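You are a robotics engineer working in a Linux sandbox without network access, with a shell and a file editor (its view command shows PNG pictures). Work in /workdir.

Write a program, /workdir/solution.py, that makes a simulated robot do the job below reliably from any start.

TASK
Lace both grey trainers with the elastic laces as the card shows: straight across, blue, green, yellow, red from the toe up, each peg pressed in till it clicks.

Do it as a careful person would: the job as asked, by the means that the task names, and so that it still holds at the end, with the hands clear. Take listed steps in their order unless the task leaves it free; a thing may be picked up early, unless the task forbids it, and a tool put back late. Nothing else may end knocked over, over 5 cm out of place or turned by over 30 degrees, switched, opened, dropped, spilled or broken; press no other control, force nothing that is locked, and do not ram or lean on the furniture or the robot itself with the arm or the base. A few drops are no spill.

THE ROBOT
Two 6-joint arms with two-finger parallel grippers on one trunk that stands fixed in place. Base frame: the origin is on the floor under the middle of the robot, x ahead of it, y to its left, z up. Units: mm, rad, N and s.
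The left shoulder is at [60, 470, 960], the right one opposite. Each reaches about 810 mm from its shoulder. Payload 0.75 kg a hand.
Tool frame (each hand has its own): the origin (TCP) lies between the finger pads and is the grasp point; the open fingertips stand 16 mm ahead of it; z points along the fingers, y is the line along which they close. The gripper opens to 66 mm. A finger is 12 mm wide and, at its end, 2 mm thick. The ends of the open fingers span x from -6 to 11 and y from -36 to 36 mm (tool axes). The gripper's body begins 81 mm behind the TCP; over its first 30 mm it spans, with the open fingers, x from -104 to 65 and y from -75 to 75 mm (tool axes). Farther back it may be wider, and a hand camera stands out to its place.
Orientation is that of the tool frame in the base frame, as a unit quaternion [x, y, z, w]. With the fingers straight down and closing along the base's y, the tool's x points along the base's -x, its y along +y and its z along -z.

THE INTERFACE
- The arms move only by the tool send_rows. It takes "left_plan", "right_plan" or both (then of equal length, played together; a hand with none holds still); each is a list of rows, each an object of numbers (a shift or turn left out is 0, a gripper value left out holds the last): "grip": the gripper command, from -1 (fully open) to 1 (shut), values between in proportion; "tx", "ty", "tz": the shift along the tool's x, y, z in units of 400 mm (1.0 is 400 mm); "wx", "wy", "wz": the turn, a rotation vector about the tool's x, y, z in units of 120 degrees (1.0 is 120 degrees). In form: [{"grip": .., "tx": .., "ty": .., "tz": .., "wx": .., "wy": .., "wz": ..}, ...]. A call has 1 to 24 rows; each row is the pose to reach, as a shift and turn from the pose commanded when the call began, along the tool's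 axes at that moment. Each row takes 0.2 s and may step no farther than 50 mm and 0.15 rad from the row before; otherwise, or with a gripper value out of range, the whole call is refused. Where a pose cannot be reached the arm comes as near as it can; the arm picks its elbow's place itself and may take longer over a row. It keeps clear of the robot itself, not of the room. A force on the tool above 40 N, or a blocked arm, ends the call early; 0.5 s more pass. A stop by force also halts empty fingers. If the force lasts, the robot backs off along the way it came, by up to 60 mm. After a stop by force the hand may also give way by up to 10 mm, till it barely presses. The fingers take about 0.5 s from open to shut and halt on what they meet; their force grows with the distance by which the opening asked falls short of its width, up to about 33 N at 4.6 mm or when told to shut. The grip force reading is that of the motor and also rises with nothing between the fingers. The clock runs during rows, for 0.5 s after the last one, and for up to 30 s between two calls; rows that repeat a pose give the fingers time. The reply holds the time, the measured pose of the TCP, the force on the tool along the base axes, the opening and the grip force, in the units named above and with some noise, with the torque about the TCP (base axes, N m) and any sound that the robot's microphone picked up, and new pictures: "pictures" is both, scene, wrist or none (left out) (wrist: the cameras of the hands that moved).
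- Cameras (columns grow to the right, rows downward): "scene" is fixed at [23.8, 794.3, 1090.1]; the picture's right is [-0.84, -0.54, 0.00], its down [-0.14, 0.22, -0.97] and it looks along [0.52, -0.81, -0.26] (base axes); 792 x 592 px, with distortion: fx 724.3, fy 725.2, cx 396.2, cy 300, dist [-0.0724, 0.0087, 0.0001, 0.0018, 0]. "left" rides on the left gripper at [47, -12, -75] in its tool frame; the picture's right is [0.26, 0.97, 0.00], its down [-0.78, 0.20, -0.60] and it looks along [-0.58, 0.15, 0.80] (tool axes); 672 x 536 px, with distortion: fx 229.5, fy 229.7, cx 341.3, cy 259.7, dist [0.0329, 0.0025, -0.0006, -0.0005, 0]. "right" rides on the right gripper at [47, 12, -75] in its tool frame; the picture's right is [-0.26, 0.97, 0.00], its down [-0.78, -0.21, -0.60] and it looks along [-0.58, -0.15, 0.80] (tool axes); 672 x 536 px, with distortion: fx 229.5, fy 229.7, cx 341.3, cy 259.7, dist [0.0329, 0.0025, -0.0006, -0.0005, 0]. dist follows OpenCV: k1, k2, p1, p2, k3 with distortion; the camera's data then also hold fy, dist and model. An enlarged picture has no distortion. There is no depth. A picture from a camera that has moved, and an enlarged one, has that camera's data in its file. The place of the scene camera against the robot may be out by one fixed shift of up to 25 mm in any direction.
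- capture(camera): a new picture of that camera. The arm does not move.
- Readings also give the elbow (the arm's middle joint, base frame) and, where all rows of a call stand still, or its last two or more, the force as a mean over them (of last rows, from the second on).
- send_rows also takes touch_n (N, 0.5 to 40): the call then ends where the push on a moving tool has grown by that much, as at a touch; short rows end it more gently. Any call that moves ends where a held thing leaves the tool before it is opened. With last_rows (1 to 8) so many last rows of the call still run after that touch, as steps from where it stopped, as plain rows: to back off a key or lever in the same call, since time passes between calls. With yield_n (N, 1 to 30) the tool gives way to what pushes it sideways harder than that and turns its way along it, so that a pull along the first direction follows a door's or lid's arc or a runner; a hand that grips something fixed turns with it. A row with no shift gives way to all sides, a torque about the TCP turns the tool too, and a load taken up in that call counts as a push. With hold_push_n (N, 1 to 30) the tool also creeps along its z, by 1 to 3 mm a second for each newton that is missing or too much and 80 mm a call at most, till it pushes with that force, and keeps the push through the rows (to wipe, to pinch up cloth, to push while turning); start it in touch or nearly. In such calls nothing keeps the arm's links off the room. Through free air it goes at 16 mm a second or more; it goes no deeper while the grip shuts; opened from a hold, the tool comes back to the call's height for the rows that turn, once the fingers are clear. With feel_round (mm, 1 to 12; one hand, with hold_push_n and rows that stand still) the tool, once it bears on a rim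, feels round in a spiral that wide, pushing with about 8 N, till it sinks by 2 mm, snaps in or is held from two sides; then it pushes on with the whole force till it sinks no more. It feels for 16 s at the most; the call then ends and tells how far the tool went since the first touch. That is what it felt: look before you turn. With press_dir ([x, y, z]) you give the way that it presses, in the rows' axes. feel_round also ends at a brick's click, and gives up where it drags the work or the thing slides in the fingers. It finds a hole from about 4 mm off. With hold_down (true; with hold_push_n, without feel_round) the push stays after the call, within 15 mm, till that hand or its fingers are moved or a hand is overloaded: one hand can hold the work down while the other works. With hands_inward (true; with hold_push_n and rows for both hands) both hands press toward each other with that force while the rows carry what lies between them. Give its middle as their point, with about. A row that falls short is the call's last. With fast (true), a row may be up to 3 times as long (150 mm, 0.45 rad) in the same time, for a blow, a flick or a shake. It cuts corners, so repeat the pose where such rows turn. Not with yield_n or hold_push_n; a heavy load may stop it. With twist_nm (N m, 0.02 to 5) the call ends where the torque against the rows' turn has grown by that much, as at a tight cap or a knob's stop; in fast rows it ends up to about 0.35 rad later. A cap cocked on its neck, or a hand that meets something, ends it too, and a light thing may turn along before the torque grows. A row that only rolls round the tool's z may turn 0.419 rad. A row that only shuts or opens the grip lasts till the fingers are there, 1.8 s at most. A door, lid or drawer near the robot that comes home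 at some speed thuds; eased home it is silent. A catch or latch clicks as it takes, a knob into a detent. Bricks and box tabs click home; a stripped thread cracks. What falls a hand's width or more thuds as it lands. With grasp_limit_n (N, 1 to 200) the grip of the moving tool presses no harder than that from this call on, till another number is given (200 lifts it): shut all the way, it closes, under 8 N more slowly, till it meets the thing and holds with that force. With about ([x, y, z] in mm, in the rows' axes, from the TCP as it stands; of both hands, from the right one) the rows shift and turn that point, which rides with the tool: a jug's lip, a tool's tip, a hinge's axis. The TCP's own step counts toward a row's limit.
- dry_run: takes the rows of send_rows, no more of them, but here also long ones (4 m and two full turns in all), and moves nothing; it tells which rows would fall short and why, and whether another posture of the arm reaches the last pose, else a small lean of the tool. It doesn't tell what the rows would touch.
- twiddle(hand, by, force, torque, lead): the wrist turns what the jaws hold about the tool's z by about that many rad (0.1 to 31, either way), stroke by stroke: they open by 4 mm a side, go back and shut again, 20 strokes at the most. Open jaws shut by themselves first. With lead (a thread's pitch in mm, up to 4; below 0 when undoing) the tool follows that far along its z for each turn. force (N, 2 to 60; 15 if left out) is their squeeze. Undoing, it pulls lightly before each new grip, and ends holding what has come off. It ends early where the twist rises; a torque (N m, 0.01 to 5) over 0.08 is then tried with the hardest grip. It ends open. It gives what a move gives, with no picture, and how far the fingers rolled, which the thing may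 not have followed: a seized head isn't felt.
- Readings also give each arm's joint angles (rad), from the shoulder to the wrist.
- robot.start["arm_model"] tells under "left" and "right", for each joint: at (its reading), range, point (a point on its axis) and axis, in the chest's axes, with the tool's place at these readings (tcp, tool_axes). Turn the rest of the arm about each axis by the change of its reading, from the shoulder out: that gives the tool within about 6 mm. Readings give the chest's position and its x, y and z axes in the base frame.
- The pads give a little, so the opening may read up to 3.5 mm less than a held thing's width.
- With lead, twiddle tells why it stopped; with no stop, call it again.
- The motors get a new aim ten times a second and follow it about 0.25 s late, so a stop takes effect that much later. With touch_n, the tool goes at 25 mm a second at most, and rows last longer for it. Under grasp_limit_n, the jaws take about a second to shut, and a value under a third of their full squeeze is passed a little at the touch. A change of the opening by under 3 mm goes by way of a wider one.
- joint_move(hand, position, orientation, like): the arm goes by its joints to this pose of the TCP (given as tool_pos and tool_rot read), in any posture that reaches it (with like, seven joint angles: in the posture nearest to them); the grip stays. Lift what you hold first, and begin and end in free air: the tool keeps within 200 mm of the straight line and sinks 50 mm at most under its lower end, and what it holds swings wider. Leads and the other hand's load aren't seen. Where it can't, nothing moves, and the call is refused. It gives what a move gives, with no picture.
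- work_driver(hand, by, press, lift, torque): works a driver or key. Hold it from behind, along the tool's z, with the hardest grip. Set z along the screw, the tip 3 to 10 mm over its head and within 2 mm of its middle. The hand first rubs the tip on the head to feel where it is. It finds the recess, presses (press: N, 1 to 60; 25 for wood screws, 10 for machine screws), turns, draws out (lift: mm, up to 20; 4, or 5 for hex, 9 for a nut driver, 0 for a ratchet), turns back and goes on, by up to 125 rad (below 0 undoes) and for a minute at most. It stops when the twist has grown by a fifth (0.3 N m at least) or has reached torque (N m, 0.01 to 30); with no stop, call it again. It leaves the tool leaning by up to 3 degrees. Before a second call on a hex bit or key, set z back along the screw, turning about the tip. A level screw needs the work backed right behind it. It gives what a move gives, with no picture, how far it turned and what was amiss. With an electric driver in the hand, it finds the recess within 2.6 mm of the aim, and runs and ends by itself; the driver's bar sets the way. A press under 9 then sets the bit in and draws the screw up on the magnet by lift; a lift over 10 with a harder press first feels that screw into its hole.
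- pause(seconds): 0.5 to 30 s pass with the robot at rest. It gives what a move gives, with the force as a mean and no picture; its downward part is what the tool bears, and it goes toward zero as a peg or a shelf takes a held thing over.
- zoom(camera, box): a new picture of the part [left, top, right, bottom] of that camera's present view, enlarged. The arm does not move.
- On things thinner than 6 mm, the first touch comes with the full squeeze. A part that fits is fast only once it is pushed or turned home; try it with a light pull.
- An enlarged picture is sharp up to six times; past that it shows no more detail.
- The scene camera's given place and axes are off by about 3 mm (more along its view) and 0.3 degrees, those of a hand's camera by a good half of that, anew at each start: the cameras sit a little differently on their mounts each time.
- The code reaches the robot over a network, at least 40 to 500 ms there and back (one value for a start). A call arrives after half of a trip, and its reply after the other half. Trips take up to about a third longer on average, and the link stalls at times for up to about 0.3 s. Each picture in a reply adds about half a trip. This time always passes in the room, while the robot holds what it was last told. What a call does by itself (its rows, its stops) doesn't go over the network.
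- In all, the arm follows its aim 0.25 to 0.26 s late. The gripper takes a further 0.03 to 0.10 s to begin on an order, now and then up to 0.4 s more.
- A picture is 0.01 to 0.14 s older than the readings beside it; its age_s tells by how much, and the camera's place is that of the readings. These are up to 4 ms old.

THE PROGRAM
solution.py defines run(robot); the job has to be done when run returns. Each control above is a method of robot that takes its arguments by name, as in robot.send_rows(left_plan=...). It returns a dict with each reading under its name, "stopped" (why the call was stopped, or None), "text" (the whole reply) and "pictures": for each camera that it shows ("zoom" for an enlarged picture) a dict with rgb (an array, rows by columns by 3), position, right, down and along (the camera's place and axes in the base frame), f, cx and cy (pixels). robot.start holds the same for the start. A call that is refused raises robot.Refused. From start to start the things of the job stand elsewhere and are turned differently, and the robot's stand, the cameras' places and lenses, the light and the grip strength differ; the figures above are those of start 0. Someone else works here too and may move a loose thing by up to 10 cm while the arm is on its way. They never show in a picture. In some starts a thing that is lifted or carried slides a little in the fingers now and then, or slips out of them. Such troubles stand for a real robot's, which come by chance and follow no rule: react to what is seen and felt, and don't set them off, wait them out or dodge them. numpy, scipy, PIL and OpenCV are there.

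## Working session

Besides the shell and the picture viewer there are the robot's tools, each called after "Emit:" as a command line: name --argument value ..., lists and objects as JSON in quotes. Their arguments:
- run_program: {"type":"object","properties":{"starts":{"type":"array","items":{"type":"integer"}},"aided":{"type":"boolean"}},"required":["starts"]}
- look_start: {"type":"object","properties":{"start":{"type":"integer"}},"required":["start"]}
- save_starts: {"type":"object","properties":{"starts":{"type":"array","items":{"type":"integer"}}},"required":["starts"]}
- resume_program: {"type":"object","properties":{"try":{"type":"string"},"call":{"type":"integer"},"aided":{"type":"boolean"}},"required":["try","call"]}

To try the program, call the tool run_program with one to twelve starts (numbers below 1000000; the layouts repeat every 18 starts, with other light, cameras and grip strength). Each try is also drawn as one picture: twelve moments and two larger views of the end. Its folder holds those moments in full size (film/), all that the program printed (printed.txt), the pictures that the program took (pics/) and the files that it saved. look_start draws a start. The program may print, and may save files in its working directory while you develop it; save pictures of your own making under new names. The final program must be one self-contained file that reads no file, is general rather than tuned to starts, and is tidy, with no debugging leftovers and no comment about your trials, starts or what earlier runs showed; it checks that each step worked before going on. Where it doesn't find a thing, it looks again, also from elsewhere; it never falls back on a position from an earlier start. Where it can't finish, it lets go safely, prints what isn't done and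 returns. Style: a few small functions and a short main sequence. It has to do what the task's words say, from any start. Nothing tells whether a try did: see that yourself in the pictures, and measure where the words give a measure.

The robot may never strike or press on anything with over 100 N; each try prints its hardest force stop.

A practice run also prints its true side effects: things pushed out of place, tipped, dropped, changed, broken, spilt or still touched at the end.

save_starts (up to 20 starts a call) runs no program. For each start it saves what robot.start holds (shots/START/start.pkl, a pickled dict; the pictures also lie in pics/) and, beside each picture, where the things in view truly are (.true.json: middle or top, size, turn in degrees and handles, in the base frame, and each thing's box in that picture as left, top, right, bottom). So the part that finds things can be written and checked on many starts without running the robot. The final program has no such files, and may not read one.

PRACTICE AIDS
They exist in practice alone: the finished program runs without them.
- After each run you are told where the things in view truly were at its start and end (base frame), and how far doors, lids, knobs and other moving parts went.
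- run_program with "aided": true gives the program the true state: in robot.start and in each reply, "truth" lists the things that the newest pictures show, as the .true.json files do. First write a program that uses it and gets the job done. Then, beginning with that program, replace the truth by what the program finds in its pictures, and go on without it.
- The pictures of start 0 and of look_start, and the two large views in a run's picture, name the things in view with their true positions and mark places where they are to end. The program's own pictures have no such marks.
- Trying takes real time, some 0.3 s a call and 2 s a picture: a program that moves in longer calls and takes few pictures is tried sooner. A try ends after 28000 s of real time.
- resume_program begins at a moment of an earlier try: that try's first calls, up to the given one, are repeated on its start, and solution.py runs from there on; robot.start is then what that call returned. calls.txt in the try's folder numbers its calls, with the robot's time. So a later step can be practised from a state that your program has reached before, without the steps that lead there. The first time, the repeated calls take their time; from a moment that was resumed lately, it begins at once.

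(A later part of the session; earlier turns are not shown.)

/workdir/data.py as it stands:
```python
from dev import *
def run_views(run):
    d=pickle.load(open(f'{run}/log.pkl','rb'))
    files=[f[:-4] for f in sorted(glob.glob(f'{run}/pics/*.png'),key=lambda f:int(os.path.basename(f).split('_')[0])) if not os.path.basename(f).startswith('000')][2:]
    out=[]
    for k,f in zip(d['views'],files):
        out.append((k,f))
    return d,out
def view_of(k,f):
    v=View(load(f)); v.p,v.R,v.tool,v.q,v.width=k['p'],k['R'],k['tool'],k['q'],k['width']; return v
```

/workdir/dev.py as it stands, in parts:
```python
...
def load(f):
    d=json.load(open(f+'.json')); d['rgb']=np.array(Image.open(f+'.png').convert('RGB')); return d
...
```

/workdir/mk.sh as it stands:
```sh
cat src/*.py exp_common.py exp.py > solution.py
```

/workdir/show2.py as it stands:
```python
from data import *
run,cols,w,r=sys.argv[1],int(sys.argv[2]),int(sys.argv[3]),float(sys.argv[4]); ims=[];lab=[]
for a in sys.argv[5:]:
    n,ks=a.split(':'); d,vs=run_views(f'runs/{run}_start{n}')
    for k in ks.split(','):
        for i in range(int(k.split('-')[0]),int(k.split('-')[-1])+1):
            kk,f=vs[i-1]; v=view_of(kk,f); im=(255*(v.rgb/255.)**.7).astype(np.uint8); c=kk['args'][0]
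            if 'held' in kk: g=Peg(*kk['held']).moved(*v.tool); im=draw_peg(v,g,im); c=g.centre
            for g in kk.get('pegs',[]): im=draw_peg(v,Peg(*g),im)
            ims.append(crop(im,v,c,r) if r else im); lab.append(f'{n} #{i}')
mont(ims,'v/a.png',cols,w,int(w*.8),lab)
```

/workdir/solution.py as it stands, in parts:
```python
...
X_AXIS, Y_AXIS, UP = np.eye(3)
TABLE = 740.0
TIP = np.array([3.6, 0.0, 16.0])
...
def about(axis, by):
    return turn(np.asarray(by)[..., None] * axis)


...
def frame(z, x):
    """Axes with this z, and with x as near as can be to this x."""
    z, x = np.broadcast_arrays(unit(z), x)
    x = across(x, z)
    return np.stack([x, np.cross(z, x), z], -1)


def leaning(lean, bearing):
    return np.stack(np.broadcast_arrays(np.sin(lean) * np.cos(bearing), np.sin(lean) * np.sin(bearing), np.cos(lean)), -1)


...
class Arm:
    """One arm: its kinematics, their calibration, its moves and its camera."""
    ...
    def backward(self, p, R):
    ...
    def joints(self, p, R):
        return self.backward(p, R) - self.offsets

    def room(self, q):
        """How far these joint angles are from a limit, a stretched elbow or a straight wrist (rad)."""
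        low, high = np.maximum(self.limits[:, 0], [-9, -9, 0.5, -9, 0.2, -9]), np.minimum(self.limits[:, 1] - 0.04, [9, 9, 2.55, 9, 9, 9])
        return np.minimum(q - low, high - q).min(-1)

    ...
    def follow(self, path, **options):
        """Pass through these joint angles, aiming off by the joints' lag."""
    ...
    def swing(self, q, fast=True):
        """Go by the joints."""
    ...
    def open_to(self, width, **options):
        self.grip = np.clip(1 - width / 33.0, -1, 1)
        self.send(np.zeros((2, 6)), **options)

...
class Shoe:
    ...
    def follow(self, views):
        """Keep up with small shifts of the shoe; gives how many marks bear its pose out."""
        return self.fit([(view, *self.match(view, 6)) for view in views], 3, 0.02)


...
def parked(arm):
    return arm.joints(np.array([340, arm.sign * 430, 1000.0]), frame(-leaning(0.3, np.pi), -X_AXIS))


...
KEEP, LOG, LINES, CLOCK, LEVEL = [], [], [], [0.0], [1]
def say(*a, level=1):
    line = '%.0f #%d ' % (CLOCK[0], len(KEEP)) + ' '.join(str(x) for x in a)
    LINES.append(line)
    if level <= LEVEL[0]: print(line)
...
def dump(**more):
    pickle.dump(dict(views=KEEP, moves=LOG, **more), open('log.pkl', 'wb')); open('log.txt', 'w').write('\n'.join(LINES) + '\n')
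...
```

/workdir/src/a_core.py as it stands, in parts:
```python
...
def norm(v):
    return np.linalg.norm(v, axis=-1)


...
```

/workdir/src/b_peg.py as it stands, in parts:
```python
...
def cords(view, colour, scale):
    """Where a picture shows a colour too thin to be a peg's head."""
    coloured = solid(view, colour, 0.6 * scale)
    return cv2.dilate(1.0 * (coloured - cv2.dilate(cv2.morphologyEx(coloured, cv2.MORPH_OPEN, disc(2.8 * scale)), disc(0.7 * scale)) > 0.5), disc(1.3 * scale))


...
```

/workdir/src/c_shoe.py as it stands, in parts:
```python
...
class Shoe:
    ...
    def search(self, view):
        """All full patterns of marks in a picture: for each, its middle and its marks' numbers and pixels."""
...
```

View /workdir/v/a.png

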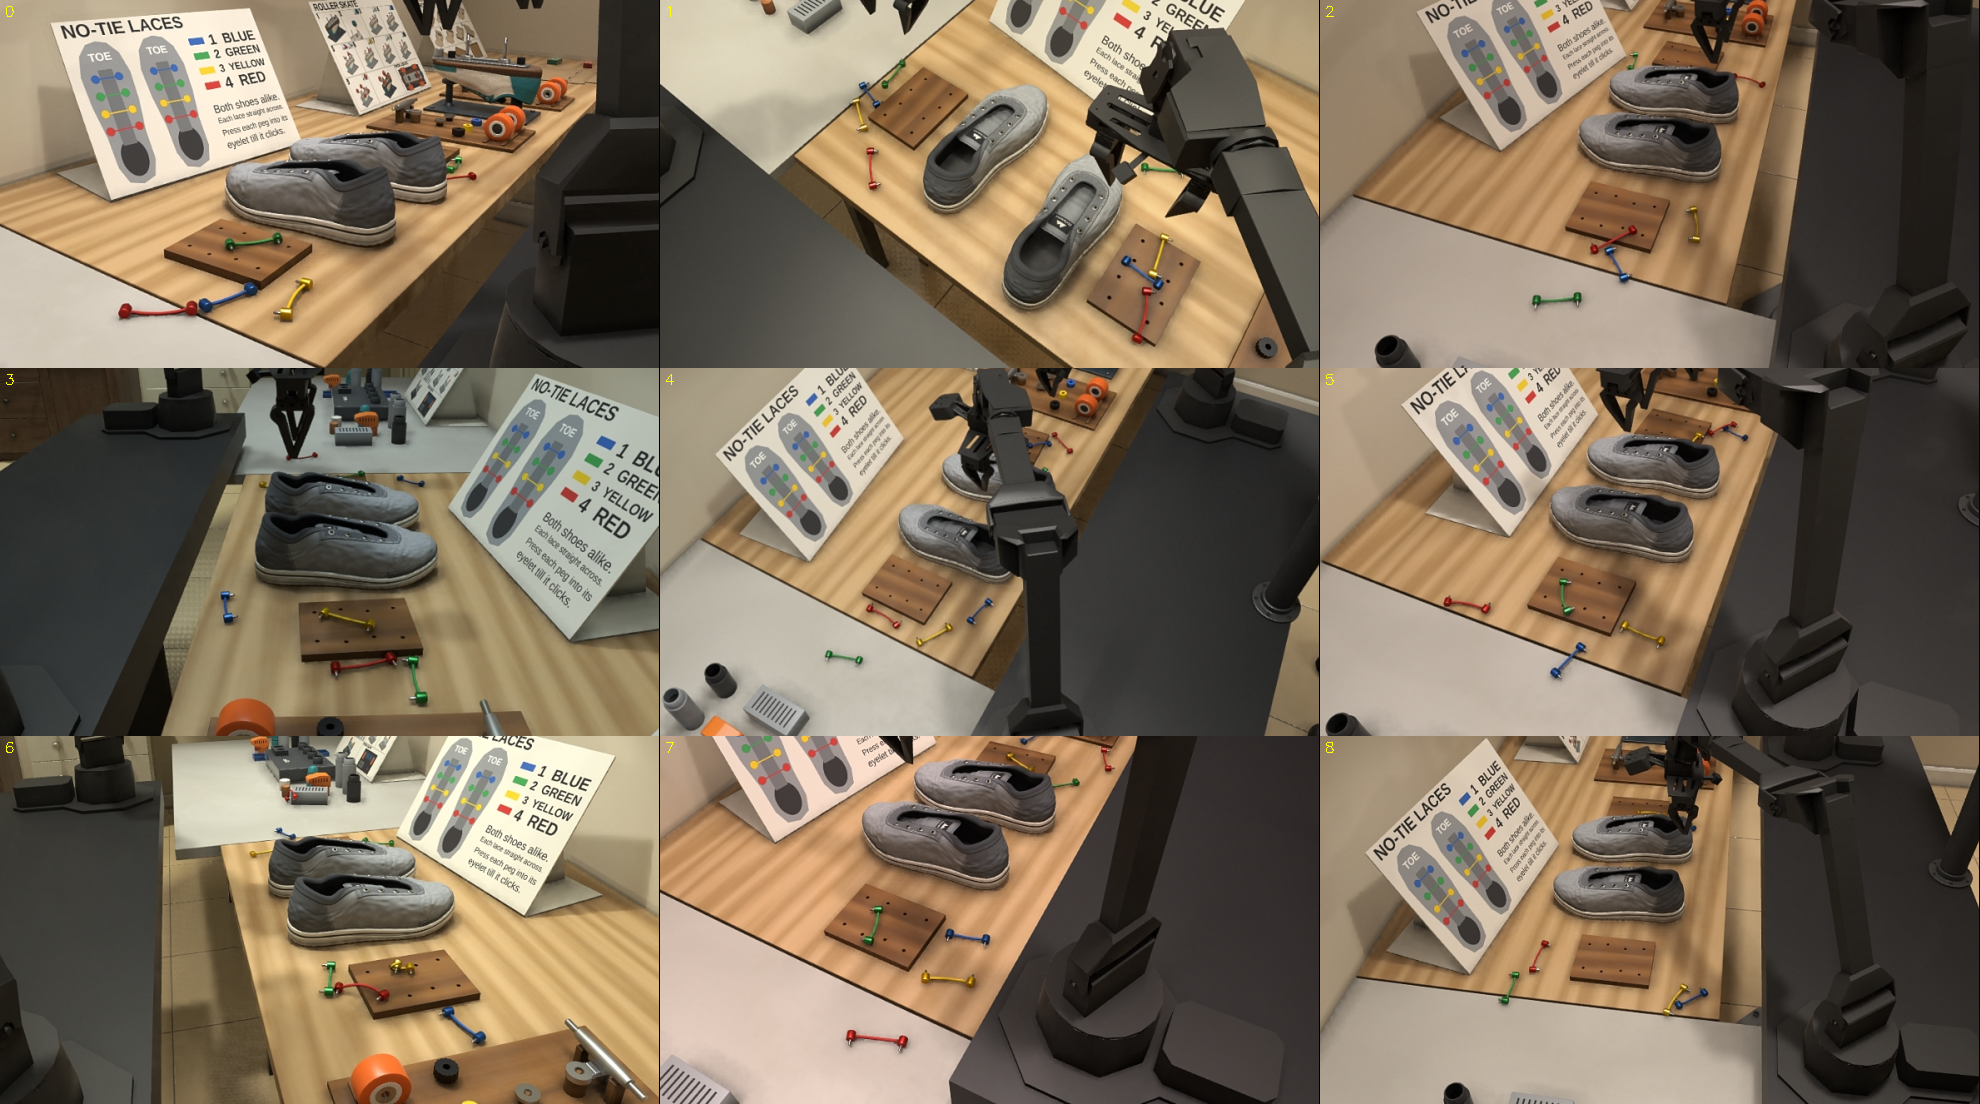

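View /workdir/v/b.png

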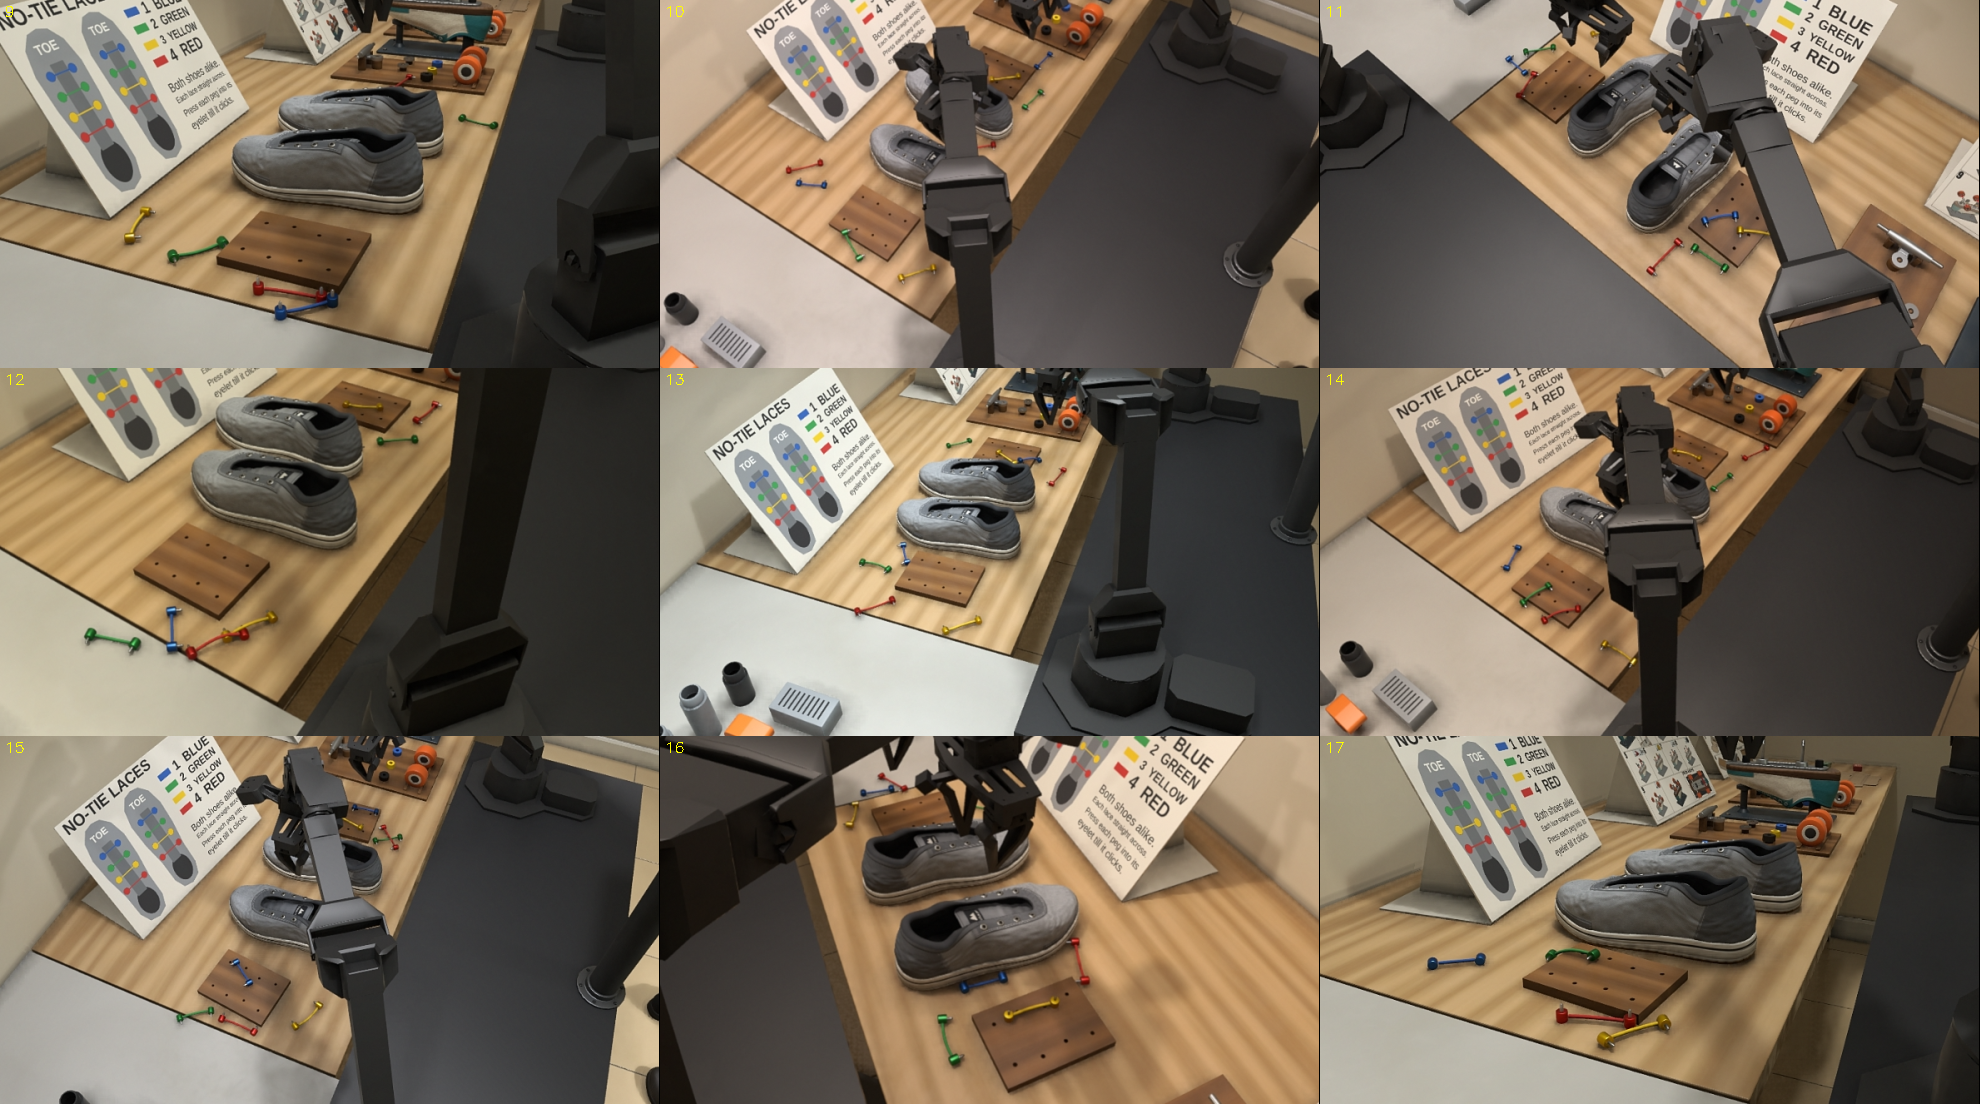

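```bash
cd /workdir
python - <<'E'
import pickle,glob
for f in sorted(glob.glob('runs/01[2-9]_start*/log.pkl')+glob.glob('runs/02[0-1]_start*/log.pkl')):
    try: d=pickle.load(open(f,'rb'))
    except Exception as e: print(f,e); continue
    m=d.get('moves',[]) if isinstance(d,dict) else []
    print(f,list(d)[:6] if isinstance(d,dict) else type(d),len(m),(list(m[0].keys()) if isinstance(m[0],dict) else [type(x).__name__ for x in m[0]]) if len(m) else '')
E
python show2.py 025 4 440 0 5:203-208 10:98-101 12:108-110
```

```text
runs/015_start1/log.pkl ['views', 'moves', 'out'] 29 ['str', 'ndarray', 'ndarray', 'ndarray', 'ndarray']
runs/015_start3/log.pkl ['views', 'moves', 'out'] 20 ['str', 'ndarray', 'ndarray', 'ndarray', 'ndarray']
runs/016_start1/log.pkl ['views', 'moves', 'out'] 46 ['str', 'ndarray', 'ndarray', 'ndarray', 'ndarray']
runs/016_start10/log.pkl ['views', 'moves', 'out'] 46 ['str', 'ndarray', 'ndarray', 'ndarray', 'ndarray']
runs/016_start11/log.pkl ['views', 'moves', 'out'] 46 ['str', 'ndarray', 'ndarray', 'ndarray', 'ndarray']
runs/016_start12/log.pkl ['views', 'moves', 'out'] 42 ['str', 'ndarray', 'ndarray', 'ndarray', 'ndarray']
runs/016_start2/log.pkl ['views', 'moves', 'out'] 46 ['str', 'ndarray', 'ndarray', 'ndarray', 'ndarray']
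runs/016_start3/log.pkl ['views', 'moves', 'out'] 43 ['str', 'ndarray', 'ndarray', 'ndarray', 'ndarray']
runs/016_start4/log.pkl ['views', 'moves', 'out'] 46 ['str', 'ndarray', 'ndarray', 'ndarray', 'ndarray']
runs/016_start5/log.pkl ['views', 'moves', 'out'] 45 ['str', 'ndarray', 'ndarray', 'ndarray', 'ndarray']
runs/016_start6/log.pkl ['views', 'moves', 'out'] 44 ['str', 'ndarray', 'ndarray', 'ndarray', 'ndarray']
runs/016_start7/log.pkl ['views', 'moves', 'out'] 55 ['str', 'ndarray', 'ndarray', 'ndarray', 'ndarray']
runs/016_start8/log.pkl ['views', 'moves', 'out'] 46 ['str', 'ndarray', 'ndarray', 'ndarray', 'ndarray']
runs/016_start9/log.pkl ['views', 'moves', 'out'] 45 ['str', 'ndarray', 'ndarray', 'ndarray', 'ndarray']
runs/017_start0/log.pkl ['views', 'moves', 'out'] 57 ['str', 'ndarray', 'ndarray', 'ndarray', 'ndarray', 'int']
runs/017_start1/log.pkl ['views', 'moves', 'out'] 207 ['str', 'ndarray', 'ndarray', 'ndarray', 'ndarray', 'int']
runs/017_start2/log.pkl ['views', 'moves', 'out'] 73 ['str', 'ndarray', 'ndarray', 'ndarray', 'ndarray', 'int']
runs/017_start3/log.pkl ['views', 'moves', 'out'] 126 ['str', 'ndarray', 'ndarray', 'ndarray', 'ndarray', 'int']
runs/017_start4/log.pkl ['views', 'moves', 'out'] 290 ['str', 'ndarray', 'ndarray', 'ndarray', 'ndarray', 'int']
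runs/017_start7/log.pkl ['views', 'moves', 'out'] 194 ['str', 'ndarray', 'ndarray', 'ndarray', 'ndarray', 'int']
```

View /workdir/v/a.png

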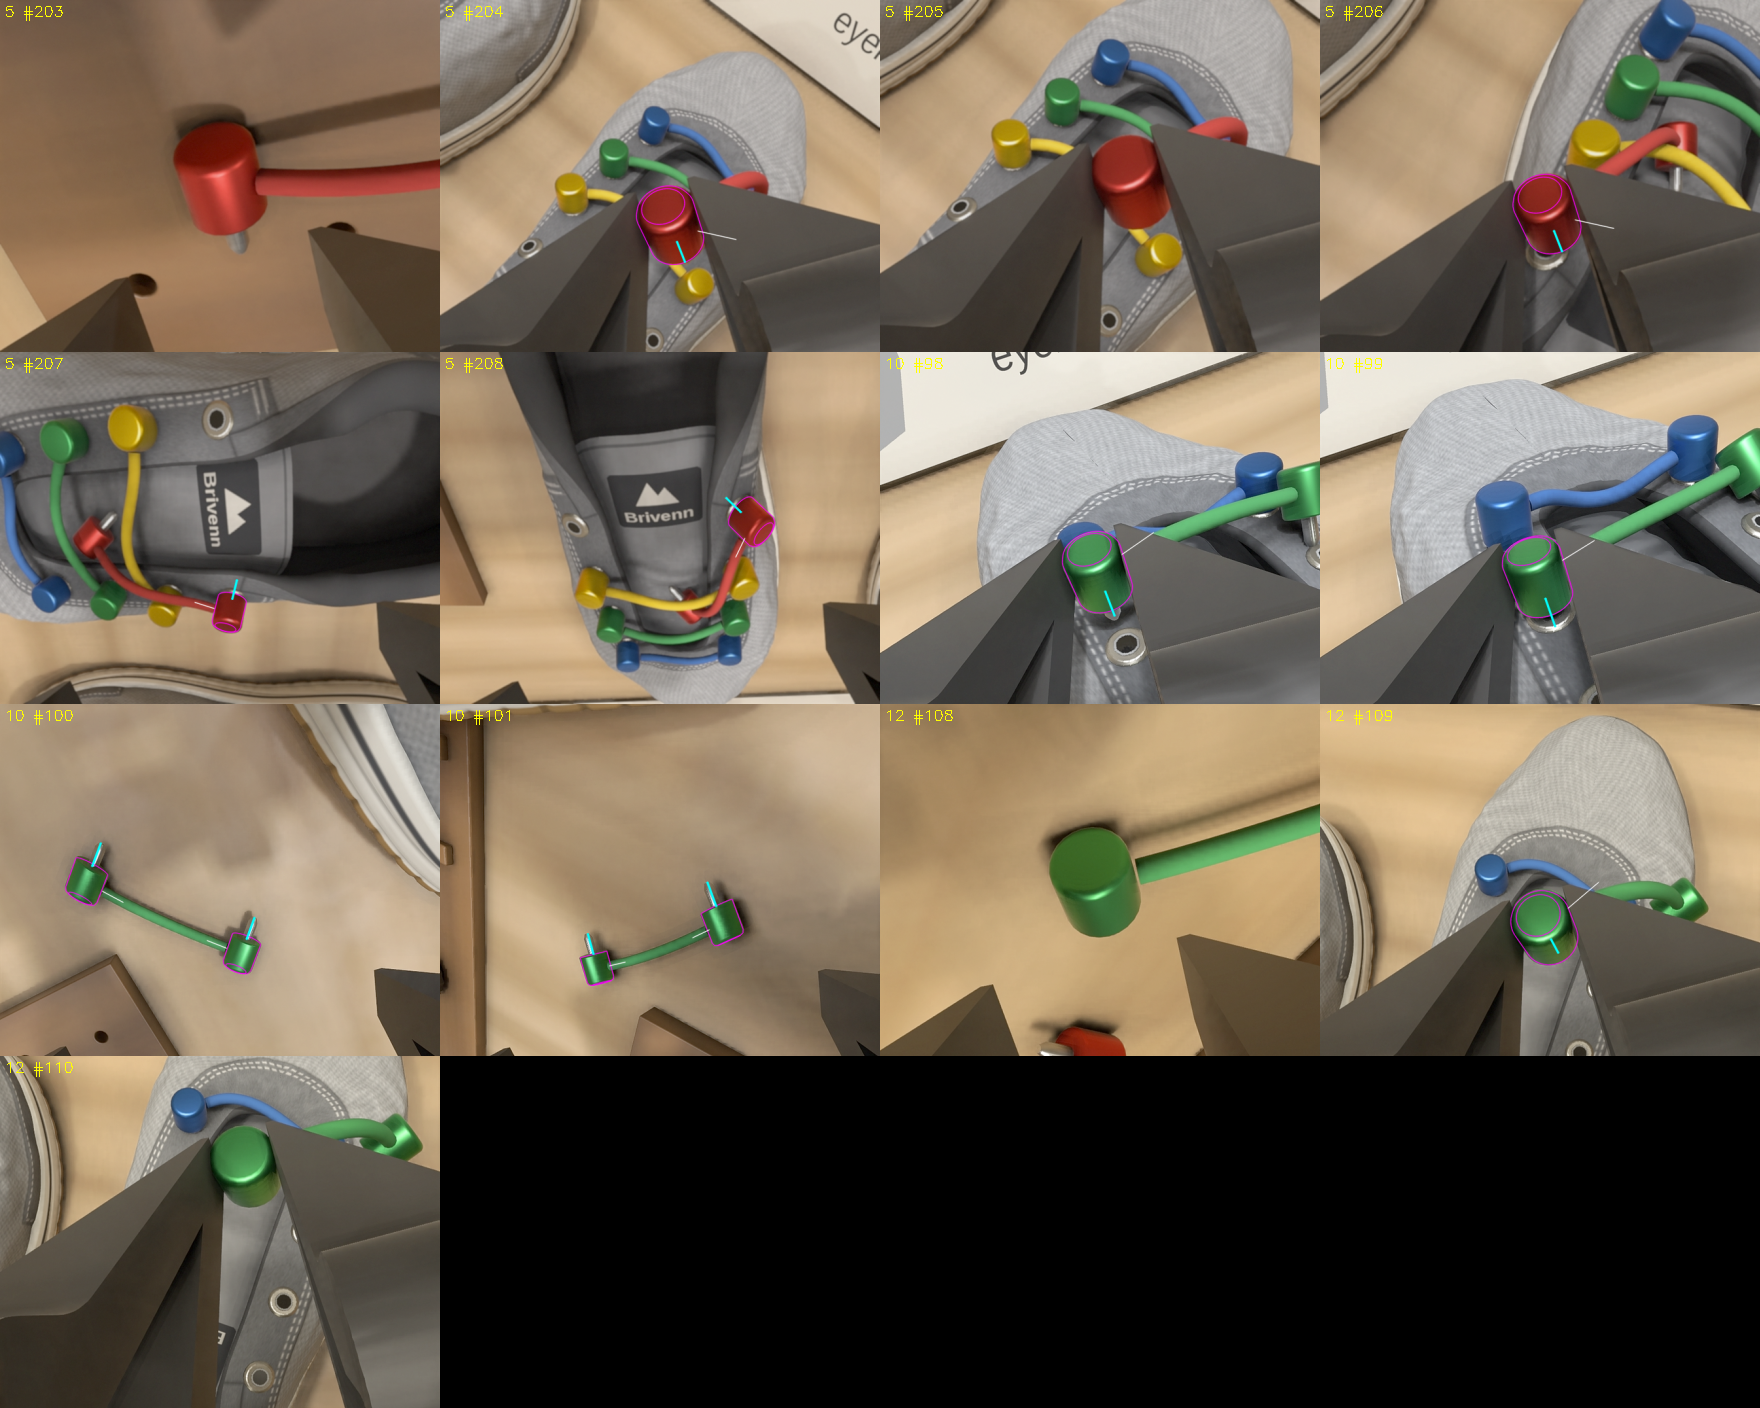

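```bash
cd /workdir; python - <<'E'
from data import *
d=pickle.load(open('runs/025_start12/log.pkl','rb'))
for i in (108,109,110): print(d['views'][i-1]['by'],d['views'][i-1]['armq'])
import re
for n in (12,10,0,1,3,5,6,9,15,16):
    big=[]
    for l in open(f'runs/025_start{n}/log.txt'):
        m=re.search(r'shoe \[\[.*\]\] \[(.*?)\] (\S+)',l)
        if m and int(l.split()[1][1:])>5:
            x=np.array(m[1].split(),float)
            if norm(x)>5 or abs(float(m[2]))>3: big.append((l.split()[1],x.tolist(),m[2]))
    print(n,big[:8])
E
```

```text
['pick', 'lace', 'run'] [ 1.23  0.87  1.24 -0.52  1.42  2.35]
['check_hold', 'bring_first', 'press_in'] [ 0.92  0.75  1.06 -0.51  0.76 -2.38]
['bring_first', 'press_in', 'lace'] [ 0.92  0.75  1.06 -0.51  0.76 -2.38]
12 [('#49', [1.9, 8.4], '-5.9'), ('#55', [-7.5, -10.6], '-2.6'), ('#64', [-5.4, 0.8], '2.1')]
10 []
0 [('#65', [-8.8, -10.5], '-2.8'), ('#113', [-5.8, 2.7], '3.1')]
1 [('#44', [2.4, 4.6], '-0.4'), ('#144', [6.4, -0.9], '0.3'), ('#150', [-40.3, -37.1], '-9.1')]
3 [('#117', [1.3, -6.4], '-2.3')]
5 [('#13', [-6.1, -7.5], '0.5'), ('#65', [4.9, 7.9], '-3.5'), ('#121', [3.0, 8.2], '2.3'), ('#171', [5.0, -1.7], '0.1'), ('#172', [3.6, -3.8], '2.2')]
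6 [('#63', [0.0, 9.7], '2.8'), ('#147', [0.3, -5.1], '1.7'), ('#170', [1.9, -5.4], '0.6'), ('#172', [-0.5, -6.7], '-0.2'), ('#179', [-1.5, -10.0], '-0.7'), ('#214', [-4.2, -9.2], '2.4')]
9 [('#48', [-0.5, 4.8], '-5.2')]
15 []
16 [('#55', [1.2, 6.0], '1.4'), ('#95', [-7.4, 30.7], '17.2')]
```

```bash
cd /workdir; grep " #20[2-4] " runs/025_start5/log.txt | cut -c1-200; grep " #9[7-9] " runs/025_start10/log.txt | cut -c1-250;  grep " #14[2-5] " runs/025_start1/log.txt | cut -c1-250; grep " #8[7-9] " runs/025_start16/log.txt | cut -c1-250; python show2.py 025 4 440 30 1:142-145 16:87-90; grep -n "LOG.append" *.py old/* 2>/dev/null | head -3
```

```text
1462 #202  see red ['(8 167 -60|0.1 -1.0 0.0|-0.9 -0.1 0.4)', '(-60 161 -60|-0.0 -1.0 0.0|1.0 0.0 0.2)'] 0
1462 #202   plan True 6.0 0.9 roll -120 slant 75 flip 0 lean 19
1462 #202   plan True 8.5 3.2 roll 120 slant 65 flip 0 lean 31
1462 #202   plan False 3.0 1.7 roll -90 slant 95 flip 1 lean 21
1462 #202   plan False 1.2 2.5 roll 90 slant 85 flip 0 lean 14
1462 #202  take 7 True roll -120 slant 75 flip 0 lean 19
1466 #203   track [ 0.2 -0.2  0.1] 8
1470 #203   at [ 0.2 -0.9 -0.7] 0 width 10.4
1482 #204   held [ 0.1  0.1 14. ] was [ 2.7 14.7] [66. 75.  5.] 1 10.4 
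748 #97   held [-0.2  0.  14. ] was [ 0.1 13.9] [73. 71.  1.] 1 10.6 true [ 5.6 -2.  -0.9] tilt 15/16
748 #97   shoe [[0, 1]] [1.4 0.6] -0.1 [0.2 0.2]
748 #97   seat 3 [10.  0.]
765 #97   press 0 [[0.1 -0.7 -10.1] 5 [0.9 -0.3 -7.3] [0.8 -0.7 -7.0] [0.4 -0.8 -7.1] [0.0 -1.0 -6.9] [-0.1 -1.4 -6.8] [-0.3 -1.3 -6.8] [0.2 -1.7 -6.1]] 17.0 False
767 #98   held [ 0.5 -0.  14.1] was [-0.2 14. ] [74. 73.  0.] 0 10.6 true [ 5.  -1.8  0. ] tilt 16/14
767 #98   shoe [[0]] [ 0.  -0.6] -0.1 [0.]
767 #98   seat 3 [10.  0.]
781 #98   press 0 [[0.0 0.6 -10.4] 3 [0.5 1.1 -7.3] [0.3 0.6 -5.8] [0.4 0.2 -4.2] [0.4 0.0 -3.8] [0.6 -0.6 -1.5] [0.1 -0.6 -1.5] [0.1 -0.6 -1.4]] 15.0 False
783 #99   held [ 0.5 -0.  14. ] was [ 0.5 14.1] [81. 74.  4.] 1 10.7 true [ 5.1 -1.8 -1. ] tilt 23/21
783 #99   shoe [[0, 1]] [ 1.7 -0.3] -0.7 [0.2 0.3]
783 #99  FAILED the peg sits too badly in the hand
783 #99  lay [5.] (-153 180 -70|-1.0 0.1 -0.0|0.1 1.0 0.0)
1077 #142   held [ 1.4  0.  12.8] was [ 2.2 13.4] [74. 73.  0.] 1 10.8 
1077 #142   shoe [[0]] [0.8 0.4] 0.0 [0.1]
1077 #142   seat 7 [10.  0.]
1087 #142   press 0 [[-0.3 -0.3 -10.3] 1 [-0.2 0.3 -6.9] [-0.2 0.2 -5.1] [-0.2 -0.1 -4.8] [-0.2 0.3 -3.0] [-0.2 0.0 -2.6] [-0.1 -0.3 -1.0] [-0.2 -0.2 -1.3]] 17.0 False
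1090 #143   held [ 1.4  0.  12.8] was [ 1.4 12.8] [75. 74.  1.] 1 10.8 
1090 #143   shoe [[]] [0. 0.] 0.0 []
1090 #143   seat 7 [20.  0.]
1099 #143   press 0 [[-0.5 -0.4 -9.5] 5 [-2.6 -0.4 -8.3] [-5.3 -1.7 -4.8]] 2.0 False
1101 #144   held [ 1.4  0.  12.8] was [ 1.4 12.8] [74. 75.  0.] 1 10.8 
1101 #144   shoe [[5]] [ 6.4 -0.9] 0.3 [0.2]
1101 #144   seat 7 [10.  0.]
1116 #144   press 1.5 [[-2.1 -0.6 -12.3] 5 [-2.6 -0.3 -9.2] [-2.9 -0.1 -3.9] [-2.2 -0.5 -3.3] [-1.6 -1.1 -2.8] [-1.6 -1.2 -2.7] [-1.6 -0.9 -1.6] [-2.0 -1.0 -1.8]] 14.0 False
1118 #144  FAILED the peg did not click
1118 #144  lay [4.7] (-20 138 -59|0.1 -1.0 -0.0|-1.0 -0.1 0.0)
636 #87   held [ 1.9  0.  13.7] was [ 2.  13.7] [57. 56.  1.] 1 10.5 true [ 1.1 -1.5 -1.7] tilt 17/15
636 #87   shoe [[0, 1]] [-0.2  0.2] -0.5 [0.4 0.3]
636 #87   seat 3 [10.  0.]
651 #87   press 0 [[-0.5 -0.0 -11.5] 4 [-0.8 -0.6 -8.3] [-1.0 -0.9 -8.2] [-0.8 -1.3 -8.0] [-0.7 -1.5 -7.8] [-0.7 -1.4 -7.7] [-0.8 -1.4 -7.7] [-0.5 -1.7 -7.3]] 20.0 False
653 #88   held [ 1.9 -0.  13.6] was [ 1.9 13.7] [59. 57.  1.] 1 10.5 true [ 0.4 -1.  -1.2] tilt 17/16
653 #88   shoe [[0, 1]] [-0.1 -0.2] -0.3 [0.4 0.3]
653 #88   seat 3 [10.  0.]
668 #88   press 0 [[0.1 0.0 -11.6] 5 [-1.2 -0.3 -7.6] [-1.1 -0.3 -7.6] [-1.3 -0.5 -7.3] [-0.7 -0.9 -7.1] [-0.5 -1.0 -6.9] [1.5 -2.0 -2.8] [1.4 -1.8 -2.2]] 18.0 False
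670 #89   held [ 2.2 -0.1 13.4] was [ 1.9 13.6] [78. 59. 10.] 1 10.5 true [ 0.5 -0.7  0.6] tilt 30/30
670 #89   shoe [[0, 1]] [ 0.  -1.2] -0.1 [0.2 0.2]
670 #89  FAILED the peg sits too badly in the hand
670 #89  lay [4.3] (-133 126 -71|-0.5 -0.9 -0.0|-0.9 0.5 -0.0)
```

View /workdir/v/a.png

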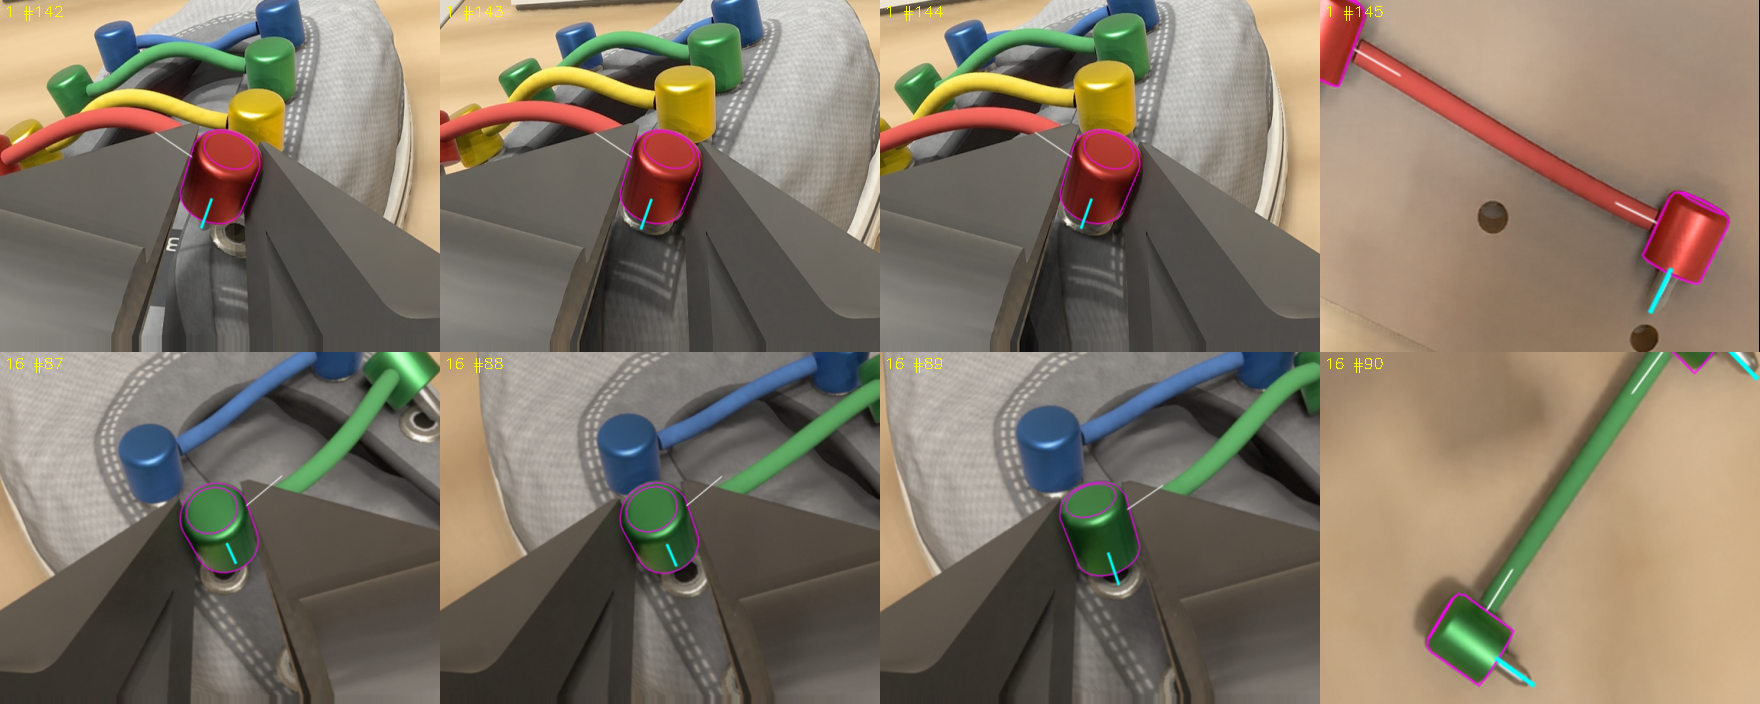

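```bash
cd /workdir; cp exp.py exp25.py; cp -r src src25; cat > exp.py <<'E'

OUT = {}
def run(robot):
    LEVEL[0] = 1
    rng = np.random.default_rng(0)
    try:
        arms = [Arm(robot, side) for side in ('left', 'right')]
        for arm in arms: arm.swing(parked(arm))
        for arm in arms:
            arm.open_to(0)
            for x, y, lean, bear, roll in ((330, 330, .7, 2.6, 0), (560, 300, .8, 3.1, 0), (600, 330, .5, 2.2, 0)):
                R = frame(-leaning(lean, arm.sign * bear), -UP) @ about(UP, np.pi)
                p = np.array([x, arm.sign * y, TABLE + 30]) - R @ TIP
                if arm.room(arm.joints(p, R)) < 0: continue
                arm.swing(arm.joints(p + 80 * UP, R), False); arm.swing(arm.joints(p, R), False)
                try:
                    for d in [(0, 0, -z) for z in (10, 20, 25, 30, 35, 40, 45, 50)] + [(*rng.uniform(-12, 12, 2), -rng.uniform(40, 52)) for _ in range(14)] + [(0, 0, 0)]:
                        arm.follow(arm.joints(p + np.array([d, d]), R))
                        r = arm.reply; s = arm.side
                        LOG.append((s, arm.backward(*arm.aim), arm.q, np.array(r[s + '_contact_force']), np.array(r[s + '_wrist_torque']), d, (x, y)))
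                except Failed as e: say(e)
                arm.swing(arm.joints(p + 120 * UP, R), False)
            arm.swing(parked(arm))
        print(arm.reply['text'][:900]); print(str(arm.reply.get('truth'))[:300])
    except Exception: say(traceback.format_exc()[-700:], level=0)
    finally: dump(out=OUT)
E
sh mk.sh; python -c "import ast;ast.parse(open('solution.py').read())"
```

```text
(no output)
```

Emit:
run_program --starts '[7,13]' --aided true

```text
start 7: the program ran to its end; ended at 108 s after 59 calls; force stops 4, the hardest at 40 N; side effects: none; picture: runs/026_start7/film.png
truly, at the start (base frame, mm): blue elastic lace middle [285.0, 361.0, 744.0]; blue lace peg middle [257.0, 357.0, 746.0], turned 17.0 degrees; blue lace peg middle [310.0, 372.0, 746.0], turned -164.0 degrees; blue elastic lace middle [418.0, -197.0, 745.0]; blue lace peg middle [415.0, -225.0, 746.0], turned 78.0 degrees; blue lace peg middle [431.0, -172.0, 746.0], turned -112.0 degrees; green elastic lace middle [415.0, 412.0, 756.0]; green lace peg middle [410.0, 441.0, 758.0], turned -78.0 degrees; green lace peg middle [431.0, 386.0, 758.0], turned 117.0 degrees; green elastic lace middle [296.0, -58.0, 746.0]; green lace peg middle [276.0, -82.0, 746.0], turned 45.0 degrees; green lace peg middle [322.0, -43.0, 746.0], turned -146.0 degrees; yellow elastic lace middle [274.0, 440.0, 745.0]; yellow lace peg middle [244.0, 427.0, 746.0], turned 12.0 degrees; yellow lace peg middle [305.0, 449.0, 746.0], turned -152.0 degrees; yellow elastic lace middle [395.0, -72.0, 759.0]
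truly, at the end (base frame, mm): blue elastic lace middle [285.0, 361.0, 744.0]; blue lace peg middle [257.0, 357.0, 746.0], turned 17.0 degrees; blue lace peg middle [310.0, 372.0, 746.0], turned -164.0 degrees; blue elastic lace middle [418.0, -197.0, 745.0]; blue lace peg middle [415.0, -225.0, 746.0], turned 78.0 degrees; blue lace peg middle [431.0, -172.0, 746.0], turned -112.0 degrees; green elastic lace middle [415.0, 412.0, 756.0]; green lace peg middle [410.0, 441.0, 758.0], turned -78.0 degrees; green lace peg middle [431.0, 386.0, 758.0], turned 117.0 degrees; green elastic lace middle [296.0, -58.0, 746.0]; green lace peg middle [276.0, -82.0, 746.0], turned 45.0 degrees; yellow elastic lace middle [274.0, 440.0, 745.0]; yellow lace peg middle [244.0, 427.0, 746.0], turned 12.0 degrees; yellow lace peg middle [305.0, 449.0, 746.0], turned -152.0 degrees; yellow elastic lace middle [395.0, -72.0, 759.0]; yellow lace peg middle [364.0, -65.0, 758.0], turned -14.0 degrees
27 #0 STOP ['stopped in row 2 (left hand): the force on the tool passed its limit at 40 N (the readings are from after the stop); the commanded pose is now the mea'] [ 0.4  0.7  1.9 -2.3  0.4 -0.4]
27 #0 the arm was stopped
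54 #0 STOP ['stopped in row 2 (left hand): the force on the tool passed its limit at 40 N (the readings are from after the stop); the commanded pose is now the mea'] [0.1 0.8 1.5 0.7 0.6 1.8]
54 #0 the arm was stopped
76 #0 STOP ['stopped in row 2 (right hand): the force on the tool passed its limit at 40 N (the readings are from after the stop); the commanded pose is now the me'] [ 0.4  0.6  1.9 -2.3  0.4 -0.6]
76 #0 the arm was stopped
102 #0 STOP ['stopped in row 2 (right hand): the force on the tool passed its limit at 40 N (the readings are from after the stop); the commanded pose is now the me'] [0.1 0.8 1.5 0.7 0.6 1.8]
102 #0 the arm was stopped
time_s: 108.2
left_tool_pos: [337.9, 431.0, 999.4]
left_tool_rot: [-0.002, 0.989, 0.001, 0.15]
left_contact_force: [-0.1, -0.5, 0.6]
left_mean force: [-0.43, -0.19, 0.14]
left_wrist_torque: [0.02, 0.0, 0.03]
left_grip_width: 0.0
left_grip_force: 0.0
left_joint angles: [0.18, -0.428, 0.0, 2.225, -0.063, 1.049, 0.206]
left_elbow: [-7.9, 484.3, 1261.1]
right_tool_pos: [339.5, -430.9, 1001.0]
right_tool_rot: [-0.001, 0.989, -0.001, 0.15]
right_contact_force: [6.0, 0.0, 1.2]
right_mean force: [5.18, 0.5, 0.73]
right_wrist_torque: [0.1, -0.11, 0.0]
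right_grip_width: 0.0
right_grip_force: 0.0
right_joint angles: [0.178, -0.422, 0.0, 2.215, -0.063, 1.054, 0.199]
right_elbow: [-5.1, -479.4, 1257.8]
right joints allow a turn about the tool's z of: [2.793, -3.142]
chest position: [0.0, -0.1, 960.0]
chest axes: [[1.0, 0.0, 0.0], [0.0, 1.0, 0.0], [0.0, 0.0, 1.0]]
stops so far: 4, the hardest at 40 N
[{'name': 'blue elastic lace', 'centre': [285.0, 361.0, 744.0], 'corners': [[264.0, 355.0, 745.0], [264.0, 355.0, 745.0], [305.0, 367.0, 745.0], [305.0, 367.0, 745.0]], 'top_z': 745.0}, {'name': 'blue lace peg', 'centre': [257.0, 357.0, 746.0], 'size': [12.0, 12.0, 20.0], 'yaw': 17.0, 'tilt': 90, 'f

start 13: the program ran to its end; ended at 115 s after 67 calls; force stops 4, the hardest at 46 N; side effects: none; picture: runs/026_start13/film.png
truly, at the start (base frame, mm): blue elastic lace middle [539.0, 230.0, 744.0]; blue lace peg middle [526.0, 255.0, 746.0], turned -51.0 degrees; blue lace peg middle [558.0, 209.0, 746.0], turned 120.0 degrees; blue elastic lace middle [394.0, -192.0, 756.0]; blue lace peg middle [417.0, -176.0, 758.0], turned -135.0 degrees; blue lace peg middle [377.0, -212.0, 746.0], turned 38.0 degrees; green elastic lace middle [580.0, 282.0, 747.0]; green lace peg middle [550.0, 289.0, 746.0], turned -13.0 degrees; green lace peg middle [609.0, 288.0, 746.0], turned -169.0 degrees; green elastic lace middle [598.0, -215.0, 746.0]; green lace peg middle [624.0, -198.0, 746.0], turned -140.0 degrees; green lace peg middle [581.0, -240.0, 746.0], turned 52.0 degrees; yellow elastic lace middle [351.0, 373.0, 747.0]; yellow lace peg middle [330.0, 348.0, 746.0], turned 40.0 degrees; yellow lace peg middle [377.0, 392.0, 746.0], turned -137.0 degrees; yellow elastic lace middle [452.0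, -175.0, 757.0]
truly, at the end (base frame, mm): blue elastic lace middle [539.0, 230.0, 744.0]; blue lace peg middle [526.0, 255.0, 746.0], turned -51.0 degrees; blue lace peg middle [558.0, 209.0, 746.0], turned 120.0 degrees; blue elastic lace middle [394.0, -192.0, 756.0]; blue lace peg middle [417.0, -176.0, 758.0], turned -135.0 degrees; blue lace peg middle [377.0, -212.0, 746.0], turned 38.0 degrees; green elastic lace middle [578.0, 283.0, 747.0]; green lace peg middle [548.0, 289.0, 746.0], turned -6.0 degrees; green lace peg middle [609.0, 287.0, 746.0], turned -179.0 degrees; green elastic lace middle [598.0, -215.0, 746.0]; green lace peg middle [624.0, -198.0, 746.0], turned -140.0 degrees; green lace peg middle [581.0, -240.0, 746.0], turned 52.0 degrees; yellow elastic lace middle [351.0, 373.0, 747.0]; yellow lace peg middle [330.0, 348.0, 746.0], turned 40.0 degrees; yellow lace peg middle [377.0, 392.0, 746.0], turned -137.0 degrees; yellow elastic lace middle [452.0, -175.0, 757.0]
25 #0 STOP ['stopped in row 2 (left hand): the force on the tool passed its limit at 46 N (the readings are from after the stop); the commanded pose is now the mea'] [ 0.5  0.7  2.  -2.3  0.4 -0.5]
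25 #0 the arm was stopped
50 #0 STOP ['stopped in row 2 (left hand): the force on the tool passed its limit at 43 N (the readings are from after the stop); the commanded pose is now the mea'] [0.1 0.8 1.5 0.7 0.6 1.8]
50 #0 the arm was stopped
72 #0 STOP ['stopped in row 2 (right hand): the force on the tool passed its limit at 40 N (the readings are from after the stop); the commanded pose is now the me'] [ 0.5  0.7  2.  -2.3  0.4 -0.5]
72 #0 the arm was stopped
108 #0 STOP ['stopped in row 2 (right hand): the force on the tool passed its limit at 40 N (the readings are from after the stop); the commanded pose is now the me'] [0.1 0.8 1.5 0.7 0.6 1.7]
108 #0 the arm was stopped
time_s: 114.5
left_tool_pos: [337.3, 430.6, 999.1]
left_tool_rot: [-0.002, 0.989, 0.0, 0.148]
left_contact_force: [0.0, -0.8, -0.1]
left_mean force: [-0.11, -0.59, -0.08]
left_wrist_torque: [0.0, -0.03, 0.0]
left_grip_width: 0.1
left_grip_force: 0.0
left_joint angles: [0.178, -0.426, 0.0, 2.224, -0.061, 1.054, 0.202]
left_elbow: [-8.4, 481.8, 1258.5]
right_tool_pos: [339.4, -431.1, 999.3]
right_tool_rot: [-0.001, 0.989, -0.002, 0.151]
right_contact_force: [5.4, -0.3, 0.5]
right_mean force: [4.71, 0.51, 0.51]
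right_wrist_torque: [0.14, -0.15, -0.04]
right_grip_width: 0.0
right_grip_force: 0.1
right_joint angles: [0.18, -0.422, 0.0, 2.222, -0.066, 1.049, 0.202]
right_elbow: [-8.1, -481.3, 1259.1]
right joints allow a turn about the tool's z of: [2.793, -3.142]
chest position: [0.1, -0.1, 960.1]
chest axes: [[1.0, 0.0, 0.0], [0.0, 1.0, 0.0], [0.0, 0.0, 1.0]]
stops so far: 4, the hardest at 
[{'name': 'blue elastic lace', 'centre': [539.0, 230.0, 744.0], 'corners': [[526.0, 248.0, 745.0], [551.0, 212.0, 745.0], [551.0, 212.0, 745.0], [526.0, 248.0, 745.0]], 'top_z': 745.0}, {'name': 'blue lace peg', 'centre': [526.0, 255.0, 746.0], 'size': [12.0, 12.0, 20.0], 'yaw': -51.0, 'tilt': 90, '
```

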